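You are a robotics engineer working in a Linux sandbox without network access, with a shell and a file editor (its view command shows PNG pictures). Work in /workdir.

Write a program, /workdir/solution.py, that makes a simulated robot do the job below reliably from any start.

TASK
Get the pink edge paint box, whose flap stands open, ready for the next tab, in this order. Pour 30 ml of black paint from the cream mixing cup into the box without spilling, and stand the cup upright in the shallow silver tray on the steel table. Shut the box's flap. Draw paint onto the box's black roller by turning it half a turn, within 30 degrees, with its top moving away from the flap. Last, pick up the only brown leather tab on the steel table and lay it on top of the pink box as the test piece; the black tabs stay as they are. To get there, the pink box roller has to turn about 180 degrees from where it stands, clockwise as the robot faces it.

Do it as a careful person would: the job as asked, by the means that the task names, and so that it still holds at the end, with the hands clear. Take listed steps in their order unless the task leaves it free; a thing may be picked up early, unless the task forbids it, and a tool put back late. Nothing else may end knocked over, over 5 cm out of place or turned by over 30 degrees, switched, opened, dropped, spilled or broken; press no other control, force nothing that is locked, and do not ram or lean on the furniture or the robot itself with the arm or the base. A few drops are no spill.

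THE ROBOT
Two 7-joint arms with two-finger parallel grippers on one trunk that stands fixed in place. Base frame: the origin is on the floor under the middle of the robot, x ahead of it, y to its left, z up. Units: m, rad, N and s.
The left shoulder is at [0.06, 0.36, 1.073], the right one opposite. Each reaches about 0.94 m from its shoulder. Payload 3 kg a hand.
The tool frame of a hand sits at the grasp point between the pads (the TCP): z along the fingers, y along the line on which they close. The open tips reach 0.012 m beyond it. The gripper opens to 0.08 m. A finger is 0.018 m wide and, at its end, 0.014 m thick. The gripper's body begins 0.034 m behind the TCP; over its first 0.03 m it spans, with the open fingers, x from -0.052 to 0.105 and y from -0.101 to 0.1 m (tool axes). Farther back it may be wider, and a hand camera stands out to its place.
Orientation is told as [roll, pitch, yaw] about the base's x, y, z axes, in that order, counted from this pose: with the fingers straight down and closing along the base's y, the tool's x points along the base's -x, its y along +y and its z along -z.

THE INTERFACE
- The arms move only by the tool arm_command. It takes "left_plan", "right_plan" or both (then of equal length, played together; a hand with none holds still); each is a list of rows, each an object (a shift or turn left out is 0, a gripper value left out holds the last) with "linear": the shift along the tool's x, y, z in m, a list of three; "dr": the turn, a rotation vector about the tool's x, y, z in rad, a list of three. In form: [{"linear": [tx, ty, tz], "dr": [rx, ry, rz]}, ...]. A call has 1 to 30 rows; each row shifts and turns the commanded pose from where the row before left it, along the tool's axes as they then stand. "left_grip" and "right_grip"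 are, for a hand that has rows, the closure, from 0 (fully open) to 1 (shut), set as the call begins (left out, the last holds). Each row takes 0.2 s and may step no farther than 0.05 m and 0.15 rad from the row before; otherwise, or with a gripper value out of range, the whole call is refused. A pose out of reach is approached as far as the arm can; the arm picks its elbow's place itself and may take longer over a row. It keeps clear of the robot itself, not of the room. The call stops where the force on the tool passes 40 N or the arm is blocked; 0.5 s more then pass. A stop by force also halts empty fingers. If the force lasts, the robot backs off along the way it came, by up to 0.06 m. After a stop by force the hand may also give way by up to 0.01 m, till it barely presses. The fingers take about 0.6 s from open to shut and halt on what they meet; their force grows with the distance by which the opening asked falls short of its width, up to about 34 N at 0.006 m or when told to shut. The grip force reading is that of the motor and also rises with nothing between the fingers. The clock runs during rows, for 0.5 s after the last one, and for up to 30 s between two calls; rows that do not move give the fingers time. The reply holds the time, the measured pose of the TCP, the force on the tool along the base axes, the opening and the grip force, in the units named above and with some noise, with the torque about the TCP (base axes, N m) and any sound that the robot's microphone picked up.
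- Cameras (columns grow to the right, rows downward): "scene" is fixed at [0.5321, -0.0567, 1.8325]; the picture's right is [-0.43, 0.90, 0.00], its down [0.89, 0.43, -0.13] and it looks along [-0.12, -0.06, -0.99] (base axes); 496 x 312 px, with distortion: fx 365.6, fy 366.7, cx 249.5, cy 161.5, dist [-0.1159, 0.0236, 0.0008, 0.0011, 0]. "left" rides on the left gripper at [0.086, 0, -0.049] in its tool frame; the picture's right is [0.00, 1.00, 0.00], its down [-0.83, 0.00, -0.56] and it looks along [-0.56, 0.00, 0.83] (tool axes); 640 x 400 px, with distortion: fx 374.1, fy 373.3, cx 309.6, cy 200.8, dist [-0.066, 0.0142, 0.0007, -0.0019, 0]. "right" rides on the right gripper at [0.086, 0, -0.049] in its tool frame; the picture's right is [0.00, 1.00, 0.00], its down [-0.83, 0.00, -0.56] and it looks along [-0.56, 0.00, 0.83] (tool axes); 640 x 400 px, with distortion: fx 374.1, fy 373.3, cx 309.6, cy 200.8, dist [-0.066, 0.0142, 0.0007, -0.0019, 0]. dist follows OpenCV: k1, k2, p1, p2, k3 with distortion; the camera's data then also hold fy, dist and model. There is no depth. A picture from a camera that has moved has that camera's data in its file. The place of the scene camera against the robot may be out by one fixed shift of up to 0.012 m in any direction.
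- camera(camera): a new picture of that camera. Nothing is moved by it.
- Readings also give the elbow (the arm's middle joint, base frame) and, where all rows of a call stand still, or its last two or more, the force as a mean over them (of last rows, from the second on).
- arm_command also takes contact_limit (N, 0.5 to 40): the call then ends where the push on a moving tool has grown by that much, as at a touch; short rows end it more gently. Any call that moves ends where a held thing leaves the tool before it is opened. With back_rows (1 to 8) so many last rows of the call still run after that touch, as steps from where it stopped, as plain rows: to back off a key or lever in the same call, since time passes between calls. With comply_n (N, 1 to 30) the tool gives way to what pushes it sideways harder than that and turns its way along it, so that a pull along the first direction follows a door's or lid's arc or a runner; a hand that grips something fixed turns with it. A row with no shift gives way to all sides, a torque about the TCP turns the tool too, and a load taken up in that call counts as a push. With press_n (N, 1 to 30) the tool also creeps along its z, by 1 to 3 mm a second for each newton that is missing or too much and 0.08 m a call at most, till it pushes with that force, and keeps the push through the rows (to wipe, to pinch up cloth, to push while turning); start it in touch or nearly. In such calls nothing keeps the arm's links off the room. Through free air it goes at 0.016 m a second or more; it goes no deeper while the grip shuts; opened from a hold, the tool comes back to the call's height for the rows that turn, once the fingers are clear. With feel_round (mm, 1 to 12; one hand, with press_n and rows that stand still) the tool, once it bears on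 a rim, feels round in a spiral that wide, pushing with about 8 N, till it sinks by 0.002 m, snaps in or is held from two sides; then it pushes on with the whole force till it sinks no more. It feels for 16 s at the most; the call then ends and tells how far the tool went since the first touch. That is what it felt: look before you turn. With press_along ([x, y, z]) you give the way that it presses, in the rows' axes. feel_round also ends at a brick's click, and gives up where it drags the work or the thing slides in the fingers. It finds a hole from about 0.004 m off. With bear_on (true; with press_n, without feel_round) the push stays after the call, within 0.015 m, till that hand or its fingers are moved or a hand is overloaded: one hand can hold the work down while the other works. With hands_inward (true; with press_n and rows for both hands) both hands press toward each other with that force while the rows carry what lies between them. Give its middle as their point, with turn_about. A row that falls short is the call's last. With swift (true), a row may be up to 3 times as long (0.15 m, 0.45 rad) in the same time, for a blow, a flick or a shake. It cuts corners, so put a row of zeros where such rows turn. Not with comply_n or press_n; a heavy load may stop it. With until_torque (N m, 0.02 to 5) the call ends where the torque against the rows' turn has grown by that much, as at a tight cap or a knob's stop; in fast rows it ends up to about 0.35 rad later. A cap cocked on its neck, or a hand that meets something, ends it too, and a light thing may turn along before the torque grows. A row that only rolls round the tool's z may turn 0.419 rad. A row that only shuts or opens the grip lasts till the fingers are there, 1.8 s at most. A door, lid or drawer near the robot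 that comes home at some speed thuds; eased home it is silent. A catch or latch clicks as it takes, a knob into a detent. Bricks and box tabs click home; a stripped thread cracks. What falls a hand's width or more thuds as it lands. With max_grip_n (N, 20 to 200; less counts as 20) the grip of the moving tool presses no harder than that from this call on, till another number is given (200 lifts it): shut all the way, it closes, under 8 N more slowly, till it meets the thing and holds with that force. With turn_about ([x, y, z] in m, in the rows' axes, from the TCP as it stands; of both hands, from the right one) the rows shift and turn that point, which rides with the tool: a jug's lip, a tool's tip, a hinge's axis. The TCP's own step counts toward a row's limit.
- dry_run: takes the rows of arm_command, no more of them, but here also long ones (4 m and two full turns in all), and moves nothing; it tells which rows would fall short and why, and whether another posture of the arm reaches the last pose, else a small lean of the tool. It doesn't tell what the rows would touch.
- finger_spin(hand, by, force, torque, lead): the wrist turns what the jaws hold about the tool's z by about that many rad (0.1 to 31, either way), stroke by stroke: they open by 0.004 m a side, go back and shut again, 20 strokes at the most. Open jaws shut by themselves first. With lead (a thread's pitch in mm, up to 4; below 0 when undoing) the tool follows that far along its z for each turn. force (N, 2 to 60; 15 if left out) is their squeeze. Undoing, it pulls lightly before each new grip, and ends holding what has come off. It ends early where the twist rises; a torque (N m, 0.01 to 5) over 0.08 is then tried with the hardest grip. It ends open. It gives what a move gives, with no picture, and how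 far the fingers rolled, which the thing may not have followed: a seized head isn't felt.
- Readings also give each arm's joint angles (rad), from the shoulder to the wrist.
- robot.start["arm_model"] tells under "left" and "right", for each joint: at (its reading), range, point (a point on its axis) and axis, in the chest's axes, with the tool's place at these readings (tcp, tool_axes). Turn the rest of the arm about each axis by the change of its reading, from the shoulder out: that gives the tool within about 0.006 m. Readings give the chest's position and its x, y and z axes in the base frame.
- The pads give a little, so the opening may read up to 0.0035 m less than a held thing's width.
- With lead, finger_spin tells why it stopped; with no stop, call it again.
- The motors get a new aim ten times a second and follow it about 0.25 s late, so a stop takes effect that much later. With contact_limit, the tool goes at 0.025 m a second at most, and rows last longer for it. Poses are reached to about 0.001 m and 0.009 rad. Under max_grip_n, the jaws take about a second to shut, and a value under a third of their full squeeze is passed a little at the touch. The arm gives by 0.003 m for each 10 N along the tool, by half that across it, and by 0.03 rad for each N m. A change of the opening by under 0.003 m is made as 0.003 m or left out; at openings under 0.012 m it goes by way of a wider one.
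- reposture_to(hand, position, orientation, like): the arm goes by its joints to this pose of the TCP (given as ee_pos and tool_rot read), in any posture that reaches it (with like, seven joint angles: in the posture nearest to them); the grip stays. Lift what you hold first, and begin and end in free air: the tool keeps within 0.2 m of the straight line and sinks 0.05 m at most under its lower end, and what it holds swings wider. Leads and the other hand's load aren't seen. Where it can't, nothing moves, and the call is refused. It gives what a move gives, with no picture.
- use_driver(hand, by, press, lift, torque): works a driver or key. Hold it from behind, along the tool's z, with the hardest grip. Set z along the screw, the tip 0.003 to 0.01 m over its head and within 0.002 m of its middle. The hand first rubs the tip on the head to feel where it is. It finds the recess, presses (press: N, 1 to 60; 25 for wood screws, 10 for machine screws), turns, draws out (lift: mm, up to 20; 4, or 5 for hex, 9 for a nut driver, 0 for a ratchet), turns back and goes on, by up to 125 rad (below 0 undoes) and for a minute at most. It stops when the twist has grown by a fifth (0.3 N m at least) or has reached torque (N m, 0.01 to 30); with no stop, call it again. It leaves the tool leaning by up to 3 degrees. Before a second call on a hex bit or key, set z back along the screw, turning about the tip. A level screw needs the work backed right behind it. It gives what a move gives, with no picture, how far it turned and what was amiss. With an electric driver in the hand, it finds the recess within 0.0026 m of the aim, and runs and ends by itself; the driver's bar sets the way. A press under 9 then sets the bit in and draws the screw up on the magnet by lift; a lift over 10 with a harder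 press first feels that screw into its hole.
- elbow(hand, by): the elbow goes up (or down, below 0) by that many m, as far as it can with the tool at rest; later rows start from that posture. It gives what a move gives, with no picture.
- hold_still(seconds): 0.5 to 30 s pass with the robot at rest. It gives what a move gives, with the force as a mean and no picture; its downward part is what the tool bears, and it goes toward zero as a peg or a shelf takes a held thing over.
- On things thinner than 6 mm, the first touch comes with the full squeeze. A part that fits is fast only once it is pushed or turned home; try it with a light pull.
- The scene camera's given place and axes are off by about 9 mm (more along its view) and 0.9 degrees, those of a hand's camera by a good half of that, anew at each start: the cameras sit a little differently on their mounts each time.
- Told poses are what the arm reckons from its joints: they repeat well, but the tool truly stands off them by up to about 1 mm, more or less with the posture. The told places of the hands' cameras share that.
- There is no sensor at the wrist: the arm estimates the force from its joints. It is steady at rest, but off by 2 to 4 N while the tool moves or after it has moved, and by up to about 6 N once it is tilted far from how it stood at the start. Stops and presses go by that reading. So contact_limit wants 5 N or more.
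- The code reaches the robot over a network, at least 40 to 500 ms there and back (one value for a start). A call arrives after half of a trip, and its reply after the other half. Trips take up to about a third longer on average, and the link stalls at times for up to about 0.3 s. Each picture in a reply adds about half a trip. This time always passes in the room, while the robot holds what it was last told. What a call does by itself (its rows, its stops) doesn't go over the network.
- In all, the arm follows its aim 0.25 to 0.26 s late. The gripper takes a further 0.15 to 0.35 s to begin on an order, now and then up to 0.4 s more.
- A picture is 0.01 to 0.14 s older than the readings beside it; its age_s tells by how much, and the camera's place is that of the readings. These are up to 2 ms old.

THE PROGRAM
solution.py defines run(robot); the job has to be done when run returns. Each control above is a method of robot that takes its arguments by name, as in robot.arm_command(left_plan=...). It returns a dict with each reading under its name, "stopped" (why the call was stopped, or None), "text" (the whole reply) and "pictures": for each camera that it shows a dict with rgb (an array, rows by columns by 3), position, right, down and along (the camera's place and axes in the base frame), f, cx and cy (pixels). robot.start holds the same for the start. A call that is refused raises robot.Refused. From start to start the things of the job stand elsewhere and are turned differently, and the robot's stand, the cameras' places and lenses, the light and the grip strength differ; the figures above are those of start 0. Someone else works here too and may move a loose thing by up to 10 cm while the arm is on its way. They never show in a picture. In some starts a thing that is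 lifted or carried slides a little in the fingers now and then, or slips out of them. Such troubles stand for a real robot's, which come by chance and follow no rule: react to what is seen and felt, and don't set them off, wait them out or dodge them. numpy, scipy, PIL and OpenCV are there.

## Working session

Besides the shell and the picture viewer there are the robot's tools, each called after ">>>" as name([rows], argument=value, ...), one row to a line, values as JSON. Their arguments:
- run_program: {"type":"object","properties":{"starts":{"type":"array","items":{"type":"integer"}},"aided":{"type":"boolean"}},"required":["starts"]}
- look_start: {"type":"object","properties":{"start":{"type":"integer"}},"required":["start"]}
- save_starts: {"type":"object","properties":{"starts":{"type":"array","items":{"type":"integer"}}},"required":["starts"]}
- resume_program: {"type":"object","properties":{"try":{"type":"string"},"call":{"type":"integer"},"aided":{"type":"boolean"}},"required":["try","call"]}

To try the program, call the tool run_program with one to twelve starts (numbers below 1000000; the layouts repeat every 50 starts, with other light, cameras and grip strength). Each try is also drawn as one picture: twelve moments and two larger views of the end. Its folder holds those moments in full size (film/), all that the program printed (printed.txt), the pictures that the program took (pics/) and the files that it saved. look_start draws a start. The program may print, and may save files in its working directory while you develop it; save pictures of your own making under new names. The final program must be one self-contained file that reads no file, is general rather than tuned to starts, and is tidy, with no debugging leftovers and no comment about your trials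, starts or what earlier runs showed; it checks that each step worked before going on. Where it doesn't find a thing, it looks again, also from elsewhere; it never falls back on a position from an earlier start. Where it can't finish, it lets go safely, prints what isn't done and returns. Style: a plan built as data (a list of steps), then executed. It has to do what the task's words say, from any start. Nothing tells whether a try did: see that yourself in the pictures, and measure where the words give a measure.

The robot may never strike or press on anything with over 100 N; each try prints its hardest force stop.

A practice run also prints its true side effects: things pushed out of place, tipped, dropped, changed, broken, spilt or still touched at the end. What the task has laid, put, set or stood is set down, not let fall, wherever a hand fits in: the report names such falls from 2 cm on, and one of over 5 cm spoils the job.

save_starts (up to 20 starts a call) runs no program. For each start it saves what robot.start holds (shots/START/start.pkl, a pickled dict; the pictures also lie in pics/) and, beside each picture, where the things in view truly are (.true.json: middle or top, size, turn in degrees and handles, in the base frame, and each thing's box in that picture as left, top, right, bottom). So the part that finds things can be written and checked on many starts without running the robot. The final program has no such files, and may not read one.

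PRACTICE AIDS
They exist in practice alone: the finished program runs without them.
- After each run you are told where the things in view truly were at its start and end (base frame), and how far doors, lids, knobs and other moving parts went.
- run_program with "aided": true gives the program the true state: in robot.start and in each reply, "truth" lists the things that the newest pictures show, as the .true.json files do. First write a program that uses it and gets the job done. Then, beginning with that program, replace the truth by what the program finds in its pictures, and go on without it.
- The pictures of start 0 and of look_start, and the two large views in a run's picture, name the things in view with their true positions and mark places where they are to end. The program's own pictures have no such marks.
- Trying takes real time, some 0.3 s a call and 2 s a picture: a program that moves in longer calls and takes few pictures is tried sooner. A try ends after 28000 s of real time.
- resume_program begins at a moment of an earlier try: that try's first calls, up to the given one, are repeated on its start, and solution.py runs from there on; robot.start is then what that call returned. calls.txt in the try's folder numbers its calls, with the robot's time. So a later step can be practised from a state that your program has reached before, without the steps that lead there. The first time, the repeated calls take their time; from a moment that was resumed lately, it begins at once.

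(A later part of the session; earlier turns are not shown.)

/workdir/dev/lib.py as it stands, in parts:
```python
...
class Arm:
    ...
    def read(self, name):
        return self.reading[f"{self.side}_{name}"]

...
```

View /workdir/dev/roller_views.png

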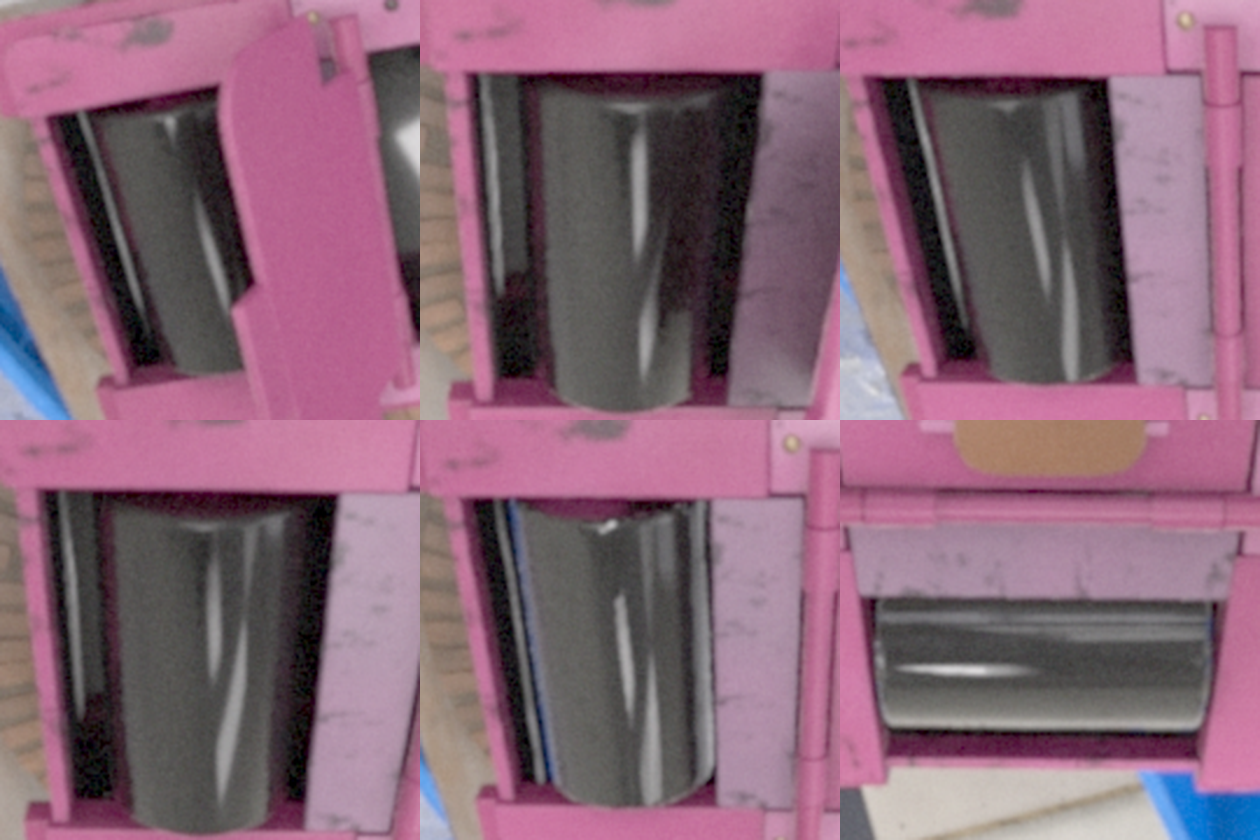

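```bash
cd /workdir && python - <<'E'
import glob,re,numpy as np
for f in sorted(glob.glob('runs/05[58]_*/log.txt')+glob.glob('runs/06*/log.txt')):
    T=open(f).read()
    T=T[T.index('STEP pour'):T.index('STEP stand')]
    H=re.findall(r'held \[([^\]]*)\] lean ([-\d.]+) side ([-\d.]+) depth [-\d.]+ ml ([-\d.]+)',T)
    print(f[5:-8],' | '.join(f"{' '.join(h[0].split())} s{h[2]} {float(h[3]):.1f}" for h in H), 'MISS'*T.count('MISS'))
E
sed -n '/STEP pour/,/STEP stand/p' runs/061_start468/log.txt | sed -E 's/ +/ /g' | cut -c1-190
```

```text
055_start200 7.8 -1.4 -8.8 s-0.46 80.3 | 7.2 -1. -8.8 s-0.47 55.8 | 7.4 -1.1 -8.7 s-0.62 50.7 
055_start201 7.5 -0.2 -8.2 s-0.28 80.2 | 7.2 -0.1 -8.6 s-0.31 55.3 | 7.4 -0. -8.9 s-0.31 50.3 
055_start203 7.3 -0. -8.7 s-0.72 80.0 | 7.3 -0.1 -9.3 s-0.57 56.8 | 9.3 0.1 -9.1 s0.89 49.6 
055_start206 6.4 0.3 -9.1 s0.24 80.4 | 6.9 0.1 -9.4 s0.19 53.6 | 6.9 0.3 -9.4 s0.12 50.9 
055_start210 7.4 -0.3 -8.7 s-0.64 77.9 | 7.3 -0.5 -8.5 s-0.67 51.8 | 7.4 -0.5 -8.6 s-0.73 48.8 
055_start213 7.4 0.4 -8.3 s-0.21 77.3 | 7.3 0.6 -8.6 s-0.36 51.3 | 7.6 0.2 -8.6 s-0.51 48.3 
055_start214 7.7 -1.4 -9.6 s-0.52 77.5 | 8.1 -1.7 -9.6 s-0.85 52.5 | 8.2 -1.8 -9.5 s-0.92 48.3 
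055_start216 8.2 -0.8 -9.1 s-0.32 80.0 | 8.3 -0.8 -9.4 s-0.20 55.2 | 8.3 -0.8 -9.3 s-0.22 50.7 
055_start218 6.7 0.3 -9.1 s-0.58 80.0 | 6.7 0. -8.9 s-0.47 54.2 | 7.1 0.3 -9.2 s-0.53 49.2 
055_start222 8.3 -1.6 -9.8 s-0.22 79.8 | 7.5 -1.5 -9.8 s-0.27 54.9 | 9.8 -1.5 -8.7 s0.57 51.2 | 10.2 -1.7 -8.6 s0.60 50.1 
055_start229 6.8 -0.3 -8.6 s-0.30 79.6 | 6.6 -0. -8.5 s-0.22 52.4 | 6.8 0. -8.6 s-0.28 50.2 
055_start239 7.4 -0.7 -8.7 s0.00 80.0 | 8. -0.6 -8.9 s0.00 58.1 | 7.9 -0.9 -9. s0.08 52.2 | 8.1 -0.8 -8.9 s0.17 50.7 
058_start218 7.9 0.4 -8.4 s0.26 77.0 | 7.8 0.3 -8.5 s0.11 56.6 | 8.3 0. -8.4 s0.03 51.8 | 8.3 0.2 -8.3 s-0.11 49.2 | 8.2 0.4 -8.4 s-0.15 48.4 | 8.4 0.3 -8.4 s-0.29 46.9 
058_start268 7.4 -0.3 -8.9 s-0.07 79.5 | 7.7 -0.3 -9.3 s-0.14 56.4 | 8.2 -0.3 -9.3 s-0.18 50.6 
058_start318 7. -0.9 -8.9 s-0.25 80.1 | 7.1 -0.8 -9.6 s-0.30 56.1 | 7.4 -0.7 -9.2 s-0.41 51.0 
058_start368 7.4 -0.4 -8.8 s-0.68 79.5 | 7.9 -0.5 -9.3 s-0.64 55.9 | 8.2 -0.6 -9.5 s-0.80 48.8 
060_start418 7.6 -0. -9. s-0.65 79.7 | 8.3 -0.3 -9.4 s-0.63 55.4 | 8.5 -0.1 -9.2 s-0.71 50.6 
060_start468 7. 0.2 -8.7 s-0.51 77.7 | 7.4 -0.1 -8.8 s-0.87 53.5 | 9.5 0. -7.8 s-1.25 48.1 
060_start518 7.2 -0.8 -8.2 s-1.10 80.2 | 9.7 -0.6 -7.9 s-1.16 54.7 | 9.8 -0.5 -7.5 s-1.28 51.7 | 9.8 -0.7 -7.4 s-1.26 50.7 
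060_start568 7. -1.1 -9. s-0.31 80.4 | 7.4 -1. -9. s-0.43 54.8 | 9.8 -0.8 -9.1 s-2.25 49.0 
061_start402 8.4 -0.1 -8.7 s0.12 80.3 | 8. 0.2 -8.8 s0.16 55.4 | 8.1 0.2 -8.8 s0.15 49.9 
061_start404 7.5 -0.5 -9.3 s-0.29 79.0 | 7.4 -0.8 -8.8 s-0.34 55.8 | 7.3 -0.6 -8.7 s-0.33 52.0 | 7. -0.9 -8.8 s-0.38 49.1 
061_start405 7.7 -0.9 -9.2 s-0.25 80.1 | 7.1 -1. -9. s-0.20 52.7 | 7.5 -0.9 -9. s-0.26 50.8 
061_start407 8.2 -0.2 -7.6 s-1.44 80.1 | 8.4 -0.8 -7.9 s-1.33 53.8 | 8.8 -0.2 -7.8 s-1.48 50.1 
061_start408 6.7 -0.1 -9.2 s-0.07 80.2 | 6.8 -0.1 -9.5 s-0.20 55.2 | 6.8 -0.2 -9.6 s-0.28 50.1 
061_start411 7.5 -0.4 -8.7 s-0.11 80.1 | 7.9 -0.6 -9.1 s-0.02 58.9 | 8.2 -0.4 -9.3 s0.04 51.8 | 8.3 -0.4 -9.2 s-0.01 51.5 | 8.2 -0.3 -9.1 s0.13 50.0 
061_start412 7.4 -0.6 -8.4 s-0.48 79.5 | 8.3 -0.6 -8.8 s-0.39 52.8 | 8.1 -0.8 -8.7 s-0.52 49.9 
061_start415 8.1 -0.1 -9.2 s0.03 80.2 | 8.1 -0.5 -9.2 s0.05 57.4 | 8.4 -0.5 -9.3 s-0.03 52.1 | 8.5 -0.1 -9.5 s-0.04 50.6 
061_start468 7.4 -0.2 -8.6 s-0.01 79.6 | 7. -0.1 -8.8 s-0.07 54.4 | 10.8 -0.2 -7.8 s-1.78 46.9 
061_start568 6.7 -0.6 -8.9 s0.05 80.5 | 7.4 -1. -10.6 s-1.58 56.5 | 7.7 -0.7 -10.3 s-1.64 51.9 | 11.4 -0.7 -8.5 s-1.80 51.0 
STEP pour 30 ml into the box
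l t=40.8 [0.3444 0.1158 1.1422] az 75 ln -15.0 err [ 0.1 -1.5 -0.9] 0.3 F [-1.0, -1.3, -0.4] op 0.08 q [ 0.35 -0.65 0.21 2.52 0.4 1.23 -1.44] 
r t=42.2 [ 0.5193 -0.194 0.9369] az 350 ln 34.2 err [-0.4 -0.2 -0.2] 0.5 F [0.3, -1.4, -1.6] op 0.0666 q [-0.24 -0.03 0.52 2.57 -1.4 0.24 -1.37] 
r t=43.8 [ 0.5191 -0.1941 0.9368] az 350 ln 34.2 err [-0.1 -0.3 -0.3] 0.2 F [0.0, -0.4, -1.0] op 0.0666 q [-0.24 -0.03 0.52 2.57 -1.39 0.25 -1.36] 
 cup fit [1. 0.94] seen [64, 120] x [ 0.6 -0.1 0.2 -2.3 3. -0.1 1.5 3.6] squash 0.0555 ml 79.6
 held [ 7.4 -0.2 -8.6] lean 34.31 side -0.01 depth 55.95 ml 79.60 
r t=47.4 [ 0.2691 -0.1576 0.9554] az 356 ln -14.2 err [-0.5 0.1 0.2] 0.2 F [-0.3, -0.6, -1.4] op 0.0666 q [ 0.6 -0.53 0.1 2.89 0.26 0.98 -2.56] 
 box again [ 0.2588 -0.1946 0.808 ] -4.1 fit 0.93 
r t=49.8 [ 0.2203 -0.1539 0.8851] az 356 ln -17.2 err [-0.4 -0.2 0.7] 0.2 F [-1.5, -1.3, -1.0] op 0.0666 q [ 0.71 -0.4 0.12 3.02 0.41 0.76 -2.58] 
r t=51.2 [ 0.2224 -0.154 0.8798] az 356 ln -22.2 err [0.4 0. 0.2] 0.4 F [-1.7, -0.1, -1.8] op 0.0666 q [ 0.7 -0.32 0.07 2.96 0.44 0.82 -2.65] 
r t=63.0 [ 0.2203 -0.1539 0.8851] az 356 ln -17.2 err [ 0.2 -0.3 0.6] 0.4 F [0.7, -1.2, -0.4] op 0.0666 q [ 0.71 -0.4 0.11 3.02 0.42 0.76 -2.58] 
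r t=64.2 [ 0.2203 -0.1539 0.8851] az 356 ln -17.2 err [-0. 0.4 -0.1] 0.3 F [0.0, -1.5, 0.1] op 0.0666 q [ 0.71 -0.4 0.12 3.01 0.41 0.76 -2.58] 
r t=68.8 [ 0.5191 -0.1942 0.9367] az 350 ln 34.2 err [-0.1 -0.1 0.8] 0.2 F [-2.0, 0.1, -2.8] op 0.0666 q [-0.41 -0.03 0.68 2.57 -1.38 0.23 -1.37] 
r t=72.3 [ 0.519 -0.1942 0.937 ] az 350 ln 34.2 err [-0. -0.2 0.4] 0.1 F [-2.0, -0.1, -3.0] op 0.0666 q [-0.41 -0.03 0.68 2.58 -1.38 0.23 -1.38] 
 cup fit [1. 0.92] seen [64, 120] x [-0.4 -0. -0. -1. -0.2 9.5 0.2 10.1] squash 0.0556 ml 54.4
 held [ 7. -0.1 -8.8] lean 34.29 side -0.07 depth 65.42 ml 54.37 
 poured 25.22 of 79.6, missed 30.00
r t=76.2 [ 0.2699 -0.1576 0.956 ] az 356 ln -15.7 err [-0.3 0.7 0.4] 0.4 F [-0.3, -0.7, -0.9] op 0.0664 q [ 0.53 -0.52 0.15 2.87 0.3 1.02 -2.59] 
 box again [ 0.2589 -0.1946 0.808 ] -4.0 fit 0.95 
r t=78.7 [ 0.2212 -0.1539 0.8857] az 356 ln -18.7 err [-0.1 -0.1 -0.1] 0.4 F [-0.3, -0.7, -0.3] op 0.0664 q [ 0.65 -0.39 0.18 3. 0.45 0.79 -2.62] 
r t=80.5 [ 0.2252 -0.1542 0.8823] az 356 ln -27.8 err [-0.1 0.4 -0.1] 0.2 F [0.3, -0.9, -1.1] op 0.0664 q [ 0.63 -0.27 0.1 2.91 0.48 0.92 -2.72] 
r t=85.3 [ 0.2212 -0.1539 0.8857] az 356 ln -18.7 err [-0. 0.1 0.7] 0.2 F [-0.1, 0.2, -0.7] op 0.0664 q [ 0.65 -0.39 0.17 3. 0.45 0.79 -2.62] 
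r t=86.5 [ 0.2212 -0.1539 0.8857] az 356 ln -18.7 err [0.1 0.2 0.6] 0.2 F [-0.1, 0.2, -0.7] op 0.0664 q [ 0.65 -0.39 0.17 3. 0.45 0.79 -2.62] 
r t=91.3 [ 0.519 -0.1943 0.9372] az 350 ln 34.2 err [-0.6 -0.5 -1.3] 0.3 F [-1.9, 0.8, -2.3] op 0.0657 q [-0.48 -0.03 0.76 2.58 -1.38 0.23 -1.38] 
r t=94.9 [ 0.5188 -0.1945 0.9367] az 350 ln 34.2 err [-0.4 0.2 -0.4] 0.1 F [-0.5, 0.9, -2.0] op 0.0657 q [-0.48 -0.03 0.76 2.58 -1.38 0.23 -1.37] 
 cup fit [1. 0.88] seen [68, 120] x [ 3.6 -0.6 1.3 -28. 13.2 2.9 -4.6 5.8] squash 0.0511 ml 46.9
 held [10.8 -0.2 -7.8] lean 34.75 side -1.78 depth 68.35 ml 46.88 
 poured 32.72 of 79.6, missed 4.78
STEP stand the cup in the tray
```

>>> run_program(starts=[417,419,420,421,423,424,425,426,427,428,430,431])

```text
start 417: the program ran to its end; ended at 207 s after 128 calls; force stops 0; side effects: none; picture: runs/062_start417/film.png
truly, at the start (base frame, m): mixing cup middle [0.6, -0.203, 0.795], turned 68.0 degrees; edge paint box middle [0.41, -0.144, 0.788], turned -95.0 degrees; drying tray middle [0.75, -0.195, 0.758], turned 0.0 degrees; pink paint box flap middle [0.41, -0.145, 0.838], turned to 115.0 degrees (shut 0.0, open 115.0); pink box roller middle [0.408, -0.174, 0.794], turned to 0.0 degrees (shut 0.0, open 360.0); leather tab middle [0.516, 0.306, 0.751], turned 119.0 degrees; leather tab middle [0.569, 0.092, 0.758], turned 1.0 degrees; leather tab middle [0.622, 0.09, 0.758], turned -68.0 degrees; leather tab middle [0.595, 0.08, 0.758], turned -39.0 degrees; leather tab middle [0.611, 0.09, 0.756], turned 33.0 degrees; leather tab middle [0.566, 0.082, 0.756], turned -33.0 degrees; leather tab middle [0.576, 0.097, 0.753], turned 3.0 degrees; leather tab middle [0.612, 0.094, 0.752], turned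 7.0 degrees; leather tab middle [0.549, 0.126, 0.751], turned -45.0 degrees; leather tab middle [0.644, 0.098, 0.754], turned 14.0 degrees; leather tab middle [0.559, 0.073, 0.757], turned 5.0 degrees
truly, at the end (base frame, m): mixing cup middle [0.723, -0.211, 0.797], turned 77.0 degrees; edge paint box middle [0.411, -0.144, 0.788], turned -95.0 degrees; drying tray middle [0.75, -0.195, 0.758], turned 0.0 degrees; pink paint box flap middle [0.415, -0.102, 0.807], turned to -0.0 degrees (shut 0.0, open 115.0); pink box roller middle [0.409, -0.174, 0.794], turned to 180.9 degrees (shut 0.0, open 360.0); leather tab middle [0.415, -0.116, 0.809], turned -5.0 degrees; wiping rag middle [0.486, 0.193, 0.76], its own corners [[0.407, 0.237, 0.759], [0.412, 0.141, 0.762], [0.56, 0.12, 0.757], [0.552, 0.213, 0.76]], 39% lying open; leather tab middle [0.549, 0.126, 0.751], turned -45.0 degrees
truly, parts that move: pink paint box flap turns from 0 (shut) to 115 (open) degrees: 115 at the start, -0 to 115 on the way, -0 at the end; pink box roller turns from 0 (shut) to 360 (open) degrees: 0 at the start, 0 to 180.9 on the way, 180.9 at the end
Poured 29.0 ml.
Turned the roller by 173 degrees.
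Done.

start 419: the program ran to its end; ended at 316 s after 216 calls; force stops 1, the hardest at 40 N; side effects: none; picture: runs/062_start419/film.png
truly, at the start (base frame, m): mixing cup middle [0.59, -0.13, 0.795], turned -90.0 degrees; edge paint box middle [0.41, -0.094, 0.788], turned -95.0 degrees; drying tray middle [0.75, -0.145, 0.758], turned 0.0 degrees; pink paint box flap middle [0.41, -0.095, 0.838], turned to 115.0 degrees (shut 0.0, open 115.0); pink box roller middle [0.408, -0.124, 0.794], turned to 0.0 degrees (shut 0.0, open 360.0); leather tab middle [0.449, 0.442, 0.751], turned 175.0 degrees; wiping rag middle [0.486, 0.243, 0.76], its own corners [[0.407, 0.287, 0.759], [0.412, 0.191, 0.762], [0.56, 0.17, 0.757], [0.552, 0.263, 0.76]], 39% lying open; leather tab middle [0.549, 0.176, 0.751], turned -45.0 degrees; leather tab middle [0.569, 0.142, 0.758], turned 1.0 degrees; leather tab middle [0.622, 0.14, 0.758], turned -68.0 degrees; leather tab middle [0.612, 0.14, 0.756], turned 33.0 degrees; leather tab middle [0.595, 0.13, 0.758], turned -39.0 degrees; leather tab middle [0.576, 0.146, 0.753], turned 3.0 degrees; leather tab middle [0.689, 0.176, 0.758], turned -51.0 degrees; leather tab middle [0.672, 0.162, 0.756], turned -4.0 degrees; leather tab middle [0.612, 0.144, 0.752], turned 7.0 degrees
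truly, at the end (base frame, m): mixing cup middle [0.728, -0.161, 0.797], turned -79.0 degrees; edge paint box middle [0.411, -0.094, 0.788], turned -95.0 degrees; drying tray middle [0.75, -0.145, 0.758], turned 0.0 degrees; pink paint box flap middle [0.414, -0.053, 0.807], turned to -0.0 degrees (shut 0.0, open 115.0); pink box roller middle [0.408, -0.124, 0.794], turned to 173.2 degrees (shut 0.0, open 360.0); leather tab middle [0.415, -0.069, 0.809], turned 178.0 degrees; wiping rag middle [0.486, 0.243, 0.76], its own corners [[0.407, 0.287, 0.759], [0.412, 0.191, 0.762], [0.56, 0.17, 0.757], [0.552, 0.263, 0.76]], 39% lying open; leather tab middle [0.549, 0.176, 0.751], turned -45.0 degrees; leather tab middle [0.489, 0.127, 0.751], turned -40.0 degrees; leather tab middle [0.569, 0.142, 0.758], turned 1.0 degrees; leather tab middle [0.532, 0.13, 0.754], turned 33.0 degrees; leather tab middle [0.52, 0.125, 0.752], turned 75.0 degrees; leather tab middle [0.497, 0.114, 0.753], turned -79.0 degrees; leather tab middle [0.566, 0.132, 0.756], turned -33.0 degrees; leather tab middle [0.397, 0.114, 0.751], turned -66.0 degrees; leather tab middle [0.559, 0.123, 0.757], turned 5.0 degrees
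truly, parts that move: pink paint box flap turns from 0 (shut) to 115 (open) degrees: 115 at the start, -0 to 115 on the way, -0 at the end; pink box roller turns from 0 (shut) to 360 (open) degrees: 0 at the start, -1.1 to 177.9 on the way, 173.2 at the end
Poured 29.4 ml.
Turned the roller by 174 degrees.
Done.

start 420: the program ran to its end; ended at 348 s after 183 calls; force stops 1, the hardest at 40 N; side effects: none; picture: runs/062_start420/film.png
truly, at the start (base frame, m): mixing cup middle [0.54, -0.23, 0.795], turned -90.0 degrees; edge paint box middle [0.36, -0.194, 0.788], turned -95.0 degrees; drying tray middle [0.888, -0.231, 0.758], turned 175.0 degrees; pink paint box flap middle [0.36, -0.195, 0.838], turned to 115.0 degrees (shut 0.0, open 115.0); pink box roller middle [0.358, -0.224, 0.794], turned to 0.0 degrees (shut 0.0, open 360.0); leather tab middle [0.478, 0.238, 0.751], turned -120.0 degrees; leather tab middle [0.639, 0.077, 0.758], turned -51.0 degrees; leather tab middle [0.666, 0.074, 0.756], turned -36.0 degrees; leather tab middle [0.684, 0.071, 0.757], turned -33.0 degrees; leather tab middle [0.642, 0.051, 0.759], turned 30.0 degrees; leather tab middle [0.638, 0.075, 0.754], turned -52.0 degrees; leather tab middle [0.627, 0.071, 0.755], turned 25.0 degrees; leather tab middle [0.654, 0.087, 0.752], turned -19.0 degrees; leather tab middle [0.622, 0.063, 0.756], turned -4.0 degrees; leather tab middle [0.656, 0.052, 0.756], turned -8.0 degrees; leather tab middle [0.675, 0.069, 0.754], turned 8.0 degrees
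truly, at the end (base frame, m): mixing cup middle [0.86, -0.243, 0.797], turned -79.0 degrees; edge paint box middle [0.361, -0.194, 0.788], turned -95.0 degrees; drying tray middle [0.888, -0.231, 0.758], turned 175.0 degrees; pink paint box flap middle [0.364, -0.152, 0.807], turned to -0.0 degrees (shut 0.0, open 115.0); pink box roller middle [0.358, -0.224, 0.794], turned to 186.0 degrees (shut 0.0, open 360.0); leather tab middle [0.365, -0.166, 0.809], turned 175.0 degrees; wiping rag middle [0.436, 0.143, 0.76], its own corners [[0.357, 0.187, 0.759], [0.362, 0.091, 0.762], [0.51, 0.07, 0.757], [0.502, 0.163, 0.759]], 39% lying open
truly, parts that move: pink paint box flap turns from 0 (shut) to 115 (open) degrees: 115 at the start, -0 to 115 on the way, -0 at the end; pink box roller turns from 0 (shut) to 360 (open) degrees: 0 at the start, 0 to 189.5 on the way, 186 at the end
Poured 30.1 ml.
Turned the roller by 184 degrees.
Done.

start 421: the program ran to its end; ended at 227 s after 146 calls; force stops 0; side effects: none; picture: runs/062_start421/film.png
truly, at the start (base frame, m): mixing cup middle [0.612, -0.133, 0.795], turned 84.0 degrees; edge paint box middle [0.46, -0.094, 0.788], turned -95.0 degrees; drying tray middle [0.8, -0.145, 0.758], turned 0.0 degrees; pink paint box flap middle [0.46, -0.095, 0.838], turned to 115.0 degrees (shut 0.0, open 115.0); pink box roller middle [0.458, -0.124, 0.794], turned to 0.0 degrees (shut 0.0, open 360.0); leather tab middle [0.482, 0.322, 0.751], turned 33.0 degrees; leather tab middle [0.562, 0.058, 0.761], turned -64.0 degrees; leather tab middle [0.578, 0.083, 0.761], turned 74.0 degrees; leather tab middle [0.547, 0.114, 0.753], turned -79.0 degrees; leather tab middle [0.541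, 0.055, 0.758], turned 54.0 degrees; leather tab middle [0.47, 0.103, 0.751], turned -68.0 degrees; leather tab middle [0.539, 0.127, 0.751], turned -40.0 degrees; leather tab middle [0.585, 0.06, 0.763], turned 6.0 degrees; leather tab middle [0.521, 0.025, 0.76], turned -30.0 degrees; leather tab middle [0.447, 0.114, 0.751], turned -66.0 degrees; leather tab middle [0.526, 0.048, 0.754], turned 37.0 degrees
truly, at the end (base frame, m): mixing cup middle [0.773, -0.159, 0.797], turned 94.0 degrees; edge paint box middle [0.461, -0.094, 0.788], turned -95.0 degrees; drying tray middle [0.8, -0.145, 0.758], turned 0.0 degrees; pink paint box flap middle [0.464, -0.053, 0.807], turned to -0.0 degrees (shut 0.0, open 115.0); pink box roller middle [0.458, -0.124, 0.794], turned to 181.6 degrees (shut 0.0, open 360.0); leather tab middle [0.463, -0.068, 0.809], turned -4.0 degrees; wiping rag middle [0.536, 0.243, 0.76], its own corners [[0.457, 0.287, 0.759], [0.462, 0.19, 0.762], [0.61, 0.171, 0.758], [0.602, 0.263, 0.759]], 40% lying open; leather tab middle [0.599, 0.175, 0.751], turned -45.0 degrees; leather tab middle [0.447, 0.114, 0.751], turned -66.0 degrees; leather tab middle [0.539, 0.127, 0.751], turned -40.0 degrees; leather tab middle [0.424, 0.107, 0.751], turned -88.0 degrees; leather tab middle [0.47, 0.103, 0.751], turned -68.0 degrees; leather tab middle [0.547, 0.114, 0.753], turned -79.0 degrees; leather tab middle [0.582, 0.13, 0.754], turned 33.0 degrees; leather tab middle [0.57, 0.125, 0.752], turned 75.0 degrees; leather tab middle [0.619, 0.142, 0.758], turned 1.0 degrees
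truly, parts that move: pink paint box flap turns from 0 (shut) to 115 (open) degrees: 115 at the start, -0 to 115 on the way, -0 at the end; pink box roller turns from 0 (shut) to 360 (open) degrees: 0 at the start, 0 to 182.7 on the way, 181.6 at the end
Poured 29.8 ml.
Turned the roller by 176 degrees.
Done.

start 423: the program ran to its end; ended at 279 s after 168 calls; force stops 0; side effects: none; picture: runs/062_start423/film.png
truly, at the start (base frame, m): mixing cup middle [0.513, -0.232, 0.795], turned -82.0 degrees; edge paint box middle [0.36, -0.194, 0.788], turned -95.0 degrees; drying tray middle [0.888, -0.219, 0.758], turned -10.0 degrees; pink paint box flap middle [0.36, -0.195, 0.838], turned to 115.0 degrees (shut 0.0, open 115.0); pink box roller middle [0.358, -0.224, 0.794], turned to 0.0 degrees (shut 0.0, open 360.0); leather tab middle [0.456, 0.251, 0.751], turned -37.0 degrees; leather tab middle [0.519, 0.042, 0.758], turned 1.0 degrees; leather tab middle [0.509, 0.023, 0.757], turned 5.0 degrees; leather tab middle [0.516, 0.032, 0.756], turned -33.0 degrees; leather tab middle [0.482, 0.03, 0.754], turned 33.0 degrees; leather tab middle [0.508, 0.001, 0.758], turned -36.0 degrees; leather tab middle [0.478, -0.017, 0.761], turned 74.0 degrees; leather tab middle [0.516, 0.026, 0.754], turned 3.0 degrees; leather tab middle [0.47, 0.025, 0.752], turned 75.0 degrees; leather tab middle [0.545, 0.03, 0.758], turned -39.0 degrees; leather tab middle [0.499, 0.076, 0.751], turned -45.0 degrees
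truly, at the end (base frame, m): mixing cup middle [0.866, -0.229, 0.797], turned -74.0 degrees; edge paint box middle [0.361, -0.194, 0.788], turned -95.0 degrees; drying tray middle [0.888, -0.219, 0.758], turned -9.0 degrees; pink paint box flap middle [0.364, -0.153, 0.807], turned to -0.0 degrees (shut 0.0, open 115.0); pink box roller middle [0.358, -0.224, 0.794], turned to 177.4 degrees (shut 0.0, open 360.0); leather tab middle [0.363, -0.169, 0.809], turned -4.0 degrees; wiping rag middle [0.436, 0.143, 0.76], its own corners [[0.357, 0.187, 0.759], [0.362, 0.091, 0.762], [0.51, 0.07, 0.757], [0.502, 0.163, 0.76]], 39% lying open
truly, parts that move: pink paint box flap turns from 0 (shut) to 115 (open) degrees: 115 at the start, -0 to 115 on the way, -0 at the end; pink box roller turns from 0 (shut) to 360 (open) degrees: 0 at the start, 0 to 179.6 on the way, 177.4 at the end
Poured 29.0 ml.
Turned the roller by 174 degrees.
Done.

start 424: the program ran to its end; ended at 275 s after 200 calls; force stops 0; side effects: leather tab was let fall 3 cm into its place; picture: runs/062_start424/film.png
truly, at the start (base frame, m): mixing cup middle [0.783, -0.19, 0.795], turned -60.0 degrees; edge paint box middle [0.46, -0.144, 0.788], turned -95.0 degrees; drying tray middle [0.932, -0.143, 0.758], turned -89.0 degrees; pink paint box flap middle [0.46, -0.145, 0.838], turned to 115.0 degrees (shut 0.0, open 115.0); pink box roller middle [0.458, -0.174, 0.794], turned to 0.0 degrees (shut 0.0, open 360.0); leather tab middle [0.415, 0.129, 0.751], turned 36.0 degrees; leather tab middle [0.619, 0.092, 0.758], turned 1.0 degrees; leather tab middle [0.645, 0.08, 0.758], turned -39.0 degrees; leather tab middle [0.616, 0.082, 0.756], turned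 -33.0 degrees; leather tab middle [0.599, 0.126, 0.751], turned -45.0 degrees; leather tab middle [0.672, 0.09, 0.758], turned -68.0 degrees; leather tab middle [0.626, 0.096, 0.753], turned 3.0 degrees; leather tab middle [0.661, 0.09, 0.756], turned 33.0 degrees; leather tab middle [0.609, 0.073, 0.757], turned 5.0 degrees; leather tab middle [0.616, 0.076, 0.754], turned 3.0 degrees; leather tab middle [0.662, 0.094, 0.752], turned 7.0 degrees
truly, at the end (base frame, m): mixing cup middle [0.923, -0.163, 0.797], turned -50.0 degrees; edge paint box middle [0.461, -0.144, 0.788], turned -95.0 degrees; drying tray middle [0.932, -0.143, 0.758], turned -89.0 degrees; pink paint box flap middle [0.464, -0.102, 0.807], turned to -0.0 degrees (shut 0.0, open 115.0); pink box roller middle [0.458, -0.174, 0.794], turned to 188.1 degrees (shut 0.0, open 360.0); leather tab middle [0.499, -0.053, 0.758], turned 103.0 degrees; wiping rag middle [0.536, 0.193, 0.76], its own corners [[0.457, 0.237, 0.759], [0.462, 0.141, 0.762], [0.61, 0.12, 0.757], [0.602, 0.213, 0.76]], 39% lying open; leather tab middle [0.599, 0.126, 0.751], turned -45.0 degrees
truly, parts that move: pink paint box flap turns from 0 (shut) to 115 (open) degrees: 115 at the start, -0 to 115 on the way, -0 at the end; pink box roller turns from 0 (shut) to 360 (open) degrees: 0 at the start, 0 to 188.8 on the way, 188.1 at the end
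Poured 31.3 ml.
Turned the roller by 178 degrees.
Trying to lay the brown tab on the box: the brown tab is not to be seen.
Trying to lay the brown tab on the box: the brown tab is not to be seen.
Trying to lay the brown tab on the box: the brown tab is not to be seen.
Trying to lay the brown tab on the box: the brown tab is not to be seen.
Trying to lay the brown tab on the box: the brown tab is not to be seen.
Not done: lay the brown tab on the box.

start 425: the program ran to its end; ended at 265 s after 142 calls; force stops 0; side effects: none; picture: runs/062_start425/film.png
truly, at the start (base frame, m): mixing cup middle [0.646, -0.264, 0.795], turned -44.0 degrees; edge paint box middle [0.46, -0.194, 0.788], turned -95.0 degrees; drying tray middle [0.8, -0.245, 0.758], turned 0.0 degrees; pink paint box flap middle [0.46, -0.195, 0.838], turned to 115.0 degrees (shut 0.0, open 115.0); pink box roller middle [0.458, -0.224, 0.794], turned to 0.0 degrees (shut 0.0, open 360.0); leather tab middle [0.514, 0.228, 0.751], turned -20.0 degrees; leather tab middle [0.47, 0.003, 0.751], turned -68.0 degrees; leather tab middle [0.447, 0.014, 0.751], turned -66.0 degrees; leather tab middle [0.547, 0.014, 0.753], turned -79.0 degrees; leather tab middle [0.539, 0.027, 0.751], turned -40.0 degrees; leather tab middle [0.424, 0.007, 0.751], turned -88.0 degrees; leather tab middle [0.541, -0.045, 0.758], turned 54.0 degrees; leather tab middle [0.562, -0.042, 0.761], turned -64.0 degrees; leather tab middle [0.578, -0.017, 0.761], turned 74.0 degrees; leather tab middle [0.521, -0.075, 0.76], turned -30.0 degrees; leather tab middle [0.526, -0.052, 0.754], turned 37.0 degrees
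truly, at the end (base frame, m): mixing cup middle [0.776, -0.259, 0.797], turned -34.0 degrees; edge paint box middle [0.461, -0.194, 0.788], turned -95.0 degrees; drying tray middle [0.8, -0.245, 0.758], turned 0.0 degrees; pink paint box flap middle [0.464, -0.153, 0.807], turned to -0.0 degrees (shut 0.0, open 115.0); pink box roller middle [0.458, -0.224, 0.794], turned to 180.3 degrees (shut 0.0, open 360.0); leather tab middle [0.465, -0.168, 0.809], turned -6.0 degrees; wiping rag middle [0.536, 0.143, 0.76], its own corners [[0.457, 0.187, 0.759], [0.462, 0.091, 0.762], [0.61, 0.07, 0.757], [0.602, 0.163, 0.76]], 39% lying open
truly, parts that move: pink paint box flap turns from 0 (shut) to 115 (open) degrees: 115 at the start, -0 to 115 on the way, -0 at the end; pink box roller turns from 0 (shut) to 360 (open) degrees: 0 at the start, 0 to 180.4 on the way, 180.3 at the end
Poured 29.4 ml.
Turned the roller by 179 degrees.
Done.

start 426: the program ran to its end; ended at 1239 s after 703 calls; force stops 1, the hardest at 40 N; side effects: rag was pushed out of place; picture: runs/062_start426/film.png
truly, at the start (base frame, m): mixing cup middle [0.59, -0.18, 0.795], turned -90.0 degrees; edge paint box middle [0.41, -0.144, 0.788], turned -95.0 degrees; drying tray middle [0.75, -0.195, 0.758], turned 0.0 degrees; pink paint box flap middle [0.41, -0.145, 0.838], turned to 115.0 degrees (shut 0.0, open 115.0); pink box roller middle [0.408, -0.174, 0.794], turned to 0.0 degrees (shut 0.0, open 360.0); leather tab middle [0.448, 0.297, 0.751], turned 89.0 degrees; leather tab middle [0.569, 0.092, 0.758], turned 1.0 degrees; leather tab middle [0.595, 0.08, 0.758], turned -39.0 degrees; leather tab middle [0.622, 0.09, 0.758], turned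 -68.0 degrees; leather tab middle [0.566, 0.082, 0.756], turned -33.0 degrees; leather tab middle [0.559, 0.073, 0.757], turned 5.0 degrees; leather tab middle [0.611, 0.09, 0.756], turned 33.0 degrees; leather tab middle [0.576, 0.097, 0.753], turned 3.0 degrees; leather tab middle [0.566, 0.076, 0.754], turned 3.0 degrees; leather tab middle [0.611, 0.06, 0.757], turned 51.0 degrees; leather tab middle [0.558, 0.051, 0.758], turned -36.0 degrees
truly, at the end (base frame, m): mixing cup middle [0.723, -0.208, 0.797], turned -79.0 degrees; edge paint box middle [0.411, -0.144, 0.788], turned -95.0 degrees; drying tray middle [0.75, -0.195, 0.758], turned 0.0 degrees; pink paint box flap middle [0.414, -0.102, 0.807], turned to -0.0 degrees (shut 0.0, open 115.0); pink box roller middle [0.408, -0.174, 0.794], turned to 183.4 degrees (shut 0.0, open 360.0); leather tab middle [0.442, 0.344, 0.751], turned -75.0 degrees; wiping rag middle [0.46, 0.268, 0.76], its own corners [[0.376, 0.298, 0.759], [0.397, 0.201, 0.762], [0.546, 0.211, 0.766], [0.525, 0.296, 0.759]], 41% lying open; leather tab middle [0.549, 0.125, 0.751], turned -45.0 degrees; leather tab middle [0.489, 0.078, 0.751], turned -40.0 degrees
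truly, parts that move: pink paint box flap turns from 0 (shut) to 115 (open) degrees: 115 at the start, -0 to 115 on the way, -0 at the end; pink box roller turns from 0 (shut) to 360 (open) degrees: 0 at the start, 0 to 183.4 on the way, 183.4 at the end
Poured 29.1 ml.
Turned the roller by 173 degrees.
Trying to lay the brown tab on the box: the tab cannot be taken.
Trying to lay the brown tab on the box: the tab cannot be taken.
Trying to lay the brown tab on the box: the tab cannot be taken.
Trying to lay the brown tab on the box: the tab cannot be taken.
Trying to lay the brown tab on the box: the tab cannot be taken.
Not done: lay the brown tab on the box.

start 427: the program ran to its end; ended at 406 s after 311 calls; force stops 2, the hardest at 40 N; side effects: none; picture: runs/062_start427/film.png
truly, at the start (base frame, m): mixing cup middle [0.55, -0.263, 0.795], turned -116.0 degrees; edge paint box middle [0.36, -0.194, 0.788], turned -95.0 degrees; drying tray middle [0.7, -0.245, 0.758], turned 0.0 degrees; pink paint box flap middle [0.36, -0.195, 0.838], turned to 115.0 degrees (shut 0.0, open 115.0); pink box roller middle [0.358, -0.224, 0.794], turned to 0.0 degrees (shut 0.0, open 360.0); leather tab middle [0.39, 0.302, 0.751], turned -163.0 degrees; leather tab middle [0.439, 0.028, 0.751], turned -40.0 degrees; leather tab middle [0.447, 0.014, 0.753], turned -79.0 degrees; leather tab middle [0.478, -0.017, 0.761], turned 74.0 degrees; leather tab middle [0.37, 0.003, 0.751], turned -68.0 degrees; leather tab middle [0.47, 0.025, 0.752], turned 75.0 degrees; wiping rag middle [0.436, 0.143, 0.76], its own corners [[0.357, 0.187, 0.759], [0.362, 0.091, 0.762], [0.51, 0.07, 0.757], [0.502, 0.163, 0.76]], 39% lying open; leather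 tab middle [0.482, 0.03, 0.754], turned 33.0 degrees; leather tab middle [0.462, -0.042, 0.761], turned -64.0 degrees; leather tab middle [0.346, 0.014, 0.751], turned -66.0 degrees; leather tab middle [0.441, -0.044, 0.758], turned 54.0 degrees
truly, at the end (base frame, m): mixing cup middle [0.679, -0.258, 0.797], turned -105.0 degrees; edge paint box middle [0.361, -0.194, 0.788], turned -95.0 degrees; drying tray middle [0.7, -0.245, 0.758], turned 0.0 degrees; pink paint box flap middle [0.364, -0.152, 0.807], turned to -0.0 degrees (shut 0.0, open 115.0); pink box roller middle [0.358, -0.224, 0.794], turned to 184.1 degrees (shut 0.0, open 360.0); leather tab middle [0.363, -0.169, 0.809], turned -4.0 degrees; wiping rag middle [0.436, 0.143, 0.76], its own corners [[0.357, 0.187, 0.759], [0.362, 0.091, 0.762], [0.51, 0.07, 0.757], [0.502, 0.163, 0.76]], 39% lying open
truly, parts that move: pink paint box flap turns from 0 (shut) to 115 (open) degrees: 115 at the start, -0 to 115 on the way, -0 at the end; pink box roller turns from 0 (shut) to 360 (open) degrees: 0 at the start, 0 to 184.4 on the way, 184.1 at the end
Poured 29.4 ml.
Turned the roller by 179 degrees.
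Done.

start 428: the program ran to its end; ended at 193 s after 126 calls; force stops 0; side effects: none; picture: runs/062_start428/film.png
truly, at the start (base frame, m): mixing cup middle [0.587, -0.222, 0.795], turned 2.0 degrees; edge paint box middle [0.41, -0.144, 0.788], turned -95.0 degrees; drying tray middle [0.75, -0.195, 0.758], turned 0.0 degrees; pink paint box flap middle [0.41, -0.145, 0.838], turned to 115.0 degrees (shut 0.0, open 115.0); pink box roller middle [0.408, -0.174, 0.794], turned to 0.0 degrees (shut 0.0, open 360.0); wiping rag middle [0.486, 0.193, 0.76], its own corners [[0.407, 0.237, 0.759], [0.412, 0.141, 0.762], [0.56, 0.12, 0.757], [0.552, 0.213, 0.76]], 39% lying open; leather tab middle [0.549, 0.126, 0.751], turned -45.0 degrees; leather tab middle [0.569, 0.092, 0.758], turned 1.0 degrees; leather tab middle [0.532, 0.08, 0.754], turned 33.0 degrees; leather tab middle [0.52, 0.075, 0.752], turned 75.0 degrees; leather tab middle [0.566, 0.082, 0.756], turned -33.0 degrees; leather tab middle [0.559, 0.073, 0.757], turned 5.0 degrees; leather tab middle [0.489, 0.078, 0.751], turned -40.0 degrees; leather tab middle [0.497, 0.064, 0.753], turned -79.0 degrees; leather tab middle [0.576, 0.097, 0.753], turned 3.0 degrees; leather tab middle [0.558, 0.079, 0.752], turned 15.0 degrees
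truly, at the end (base frame, m): mixing cup middle [0.727, -0.208, 0.797], turned 12.0 degrees; edge paint box middle [0.411, -0.144, 0.788], turned -95.0 degrees; drying tray middle [0.75, -0.195, 0.758], turned 0.0 degrees; pink paint box flap middle [0.414, -0.102, 0.807], turned to -0.0 degrees (shut 0.0, open 115.0); pink box roller middle [0.408, -0.174, 0.794], turned to 177.3 degrees (shut 0.0, open 360.0); leather tab middle [0.414, -0.119, 0.809], turned 176.0 degrees; wiping rag middle [0.486, 0.193, 0.76], its own corners [[0.407, 0.237, 0.759], [0.412, 0.141, 0.762], [0.56, 0.12, 0.757], [0.552, 0.213, 0.76]], 39% lying open; leather tab middle [0.549, 0.126, 0.751], turned -45.0 degrees
truly, parts that move: pink paint box flap turns from 0 (shut) to 115 (open) degrees: 115 at the start, -0 to 115 on the way, -0 at the end; pink box roller turns from 0 (shut) to 360 (open) degrees: 0 at the start, 0 to 177.8 on the way, 177.3 at the end
Poured 30.2 ml.
Turned the roller by 174 degrees.
Done.

start 430: the program ran to its end; ended at 336 s after 213 calls; force stops 1, the hardest at 40 N; side effects: none; picture: runs/062_start430/film.png
truly, at the start (base frame, m): mixing cup middle [0.523, -0.247, 0.795], turned -118.0 degrees; edge paint box middle [0.36, -0.194, 0.788], turned -95.0 degrees; drying tray middle [0.7, -0.245, 0.758], turned 0.0 degrees; pink paint box flap middle [0.36, -0.195, 0.838], turned to 115.0 degrees (shut 0.0, open 115.0); pink box roller middle [0.358, -0.224, 0.794], turned to 0.0 degrees (shut 0.0, open 360.0); leather tab middle [0.328, 0.146, 0.751], turned -44.0 degrees; leather tab middle [0.545, 0.03, 0.758], turned -39.0 degrees; leather tab middle [0.519, 0.042, 0.758], turned 1.0 degrees; leather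 tab middle [0.572, 0.04, 0.758], turned -68.0 degrees; leather tab middle [0.561, 0.04, 0.756], turned 33.0 degrees; leather tab middle [0.516, 0.032, 0.756], turned -33.0 degrees; leather tab middle [0.561, 0.01, 0.757], turned 51.0 degrees; leather tab middle [0.509, 0.023, 0.757], turned 5.0 degrees; leather tab middle [0.508, 0.001, 0.758], turned -36.0 degrees; leather tab middle [0.514, 0.005, 0.757], turned 11.0 degrees; leather tab middle [0.516, 0.026, 0.754], turned 3.0 degrees
truly, at the end (base frame, m): mixing cup middle [0.673, -0.258, 0.797], turned -107.0 degrees; edge paint box middle [0.361, -0.194, 0.788], turned -95.0 degrees; drying tray middle [0.7, -0.245, 0.758], turned 0.0 degrees; pink paint box flap middle [0.364, -0.152, 0.807], turned to -0.0 degrees (shut 0.0, open 115.0); pink box roller middle [0.358, -0.224, 0.794], turned to 179.5 degrees (shut 0.0, open 360.0); leather tab middle [0.364, -0.167, 0.809], turned 176.0 degrees; wiping rag middle [0.436, 0.142, 0.76], its own corners [[0.357, 0.188, 0.759], [0.362, 0.089, 0.761], [0.51, 0.07, 0.757], [0.502, 0.163, 0.76]], 40% lying open
truly, parts that move: pink paint box flap turns from 0 (shut) to 115 (open) degrees: 115 at the start, -0 to 115 on the way, -0 at the end; pink box roller turns from 0 (shut) to 360 (open) degrees: 0 at the start, 0 to 179.9 on the way, 179.5 at the end
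Poured 29.9 ml.
Turned the roller by 172 degrees.
Done.

start 431: the program ran to its end; ended at 317 s after 207 calls; force stops 1, the hardest at 40 N; side effects: none; picture: runs/062_start431/film.png
truly, at the start (base frame, m): mixing cup middle [0.571, -0.198, 0.795], turned 138.0 degrees; edge paint box middle [0.41, -0.144, 0.788], turned -95.0 degrees; drying tray middle [0.75, -0.195, 0.758], turned 0.0 degrees; pink paint box flap middle [0.41, -0.145, 0.838], turned to 115.0 degrees (shut 0.0, open 115.0); pink box roller middle [0.408, -0.174, 0.794], turned to 0.0 degrees (shut 0.0, open 360.0); leather tab middle [0.367, 0.289, 0.751], turned 162.0 degrees; leather tab middle [0.42, 0.053, 0.751], turned -68.0 degrees; leather tab middle [0.396, 0.064, 0.751], turned -66.0 degrees; leather tab middle [0.374, 0.057, 0.751], turned -88.0 degrees; leather tab middle [0.471, -0.025, 0.76], turned -30.0 degrees; leather tab middle [0.39, -0.018, 0.751], turned -58.0 degrees; leather tab middle [0.491, 0.006, 0.758], turned 54.0 degrees; leather tab middle [0.476, -0.002, 0.754], turned 37.0 degrees; leather tab middle [0.482, -0.026, 0.758], turned 3.0 degrees; leather tab middle [0.512, 0.008, 0.761], turned -64.0 degrees; leather tab middle [0.477, -0.008, 0.751], turned 51.0 degrees
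truly, at the end (base frame, m): mixing cup middle [0.729, -0.207, 0.797], turned 149.0 degrees; edge paint box middle [0.411, -0.144, 0.788], turned -95.0 degrees; drying tray middle [0.75, -0.195, 0.758], turned 0.0 degrees; pink paint box flap middle [0.414, -0.102, 0.807], turned to -0.0 degrees (shut 0.0, open 115.0); pink box roller middle [0.408, -0.174, 0.794], turned to 186.4 degrees (shut 0.0, open 360.0); leather tab middle [0.414, -0.118, 0.809], turned 175.0 degrees; wiping rag middle [0.486, 0.193, 0.76], its own corners [[0.407, 0.237, 0.759], [0.412, 0.141, 0.762], [0.56, 0.12, 0.757], [0.552, 0.213, 0.76]], 39% lying open; leather tab middle [0.549, 0.126, 0.751], turned -45.0 degrees; leather tab middle [0.489, 0.078, 0.751], turned -40.0 degrees; leather tab middle [0.569, 0.092, 0.758], turned 1.0 degrees
truly, parts that move: pink paint box flap turns from 0 (shut) to 115 (open) degrees: 115 at the start, -0 to 115 on the way, -0 at the end; pink box roller turns from 0 (shut) to 360 (open) degrees: 0 at the start, 0 to 186.4 on the way, 186.4 at the end
Poured 30.2 ml.
Turned the roller by 175 degrees.
Done.
```

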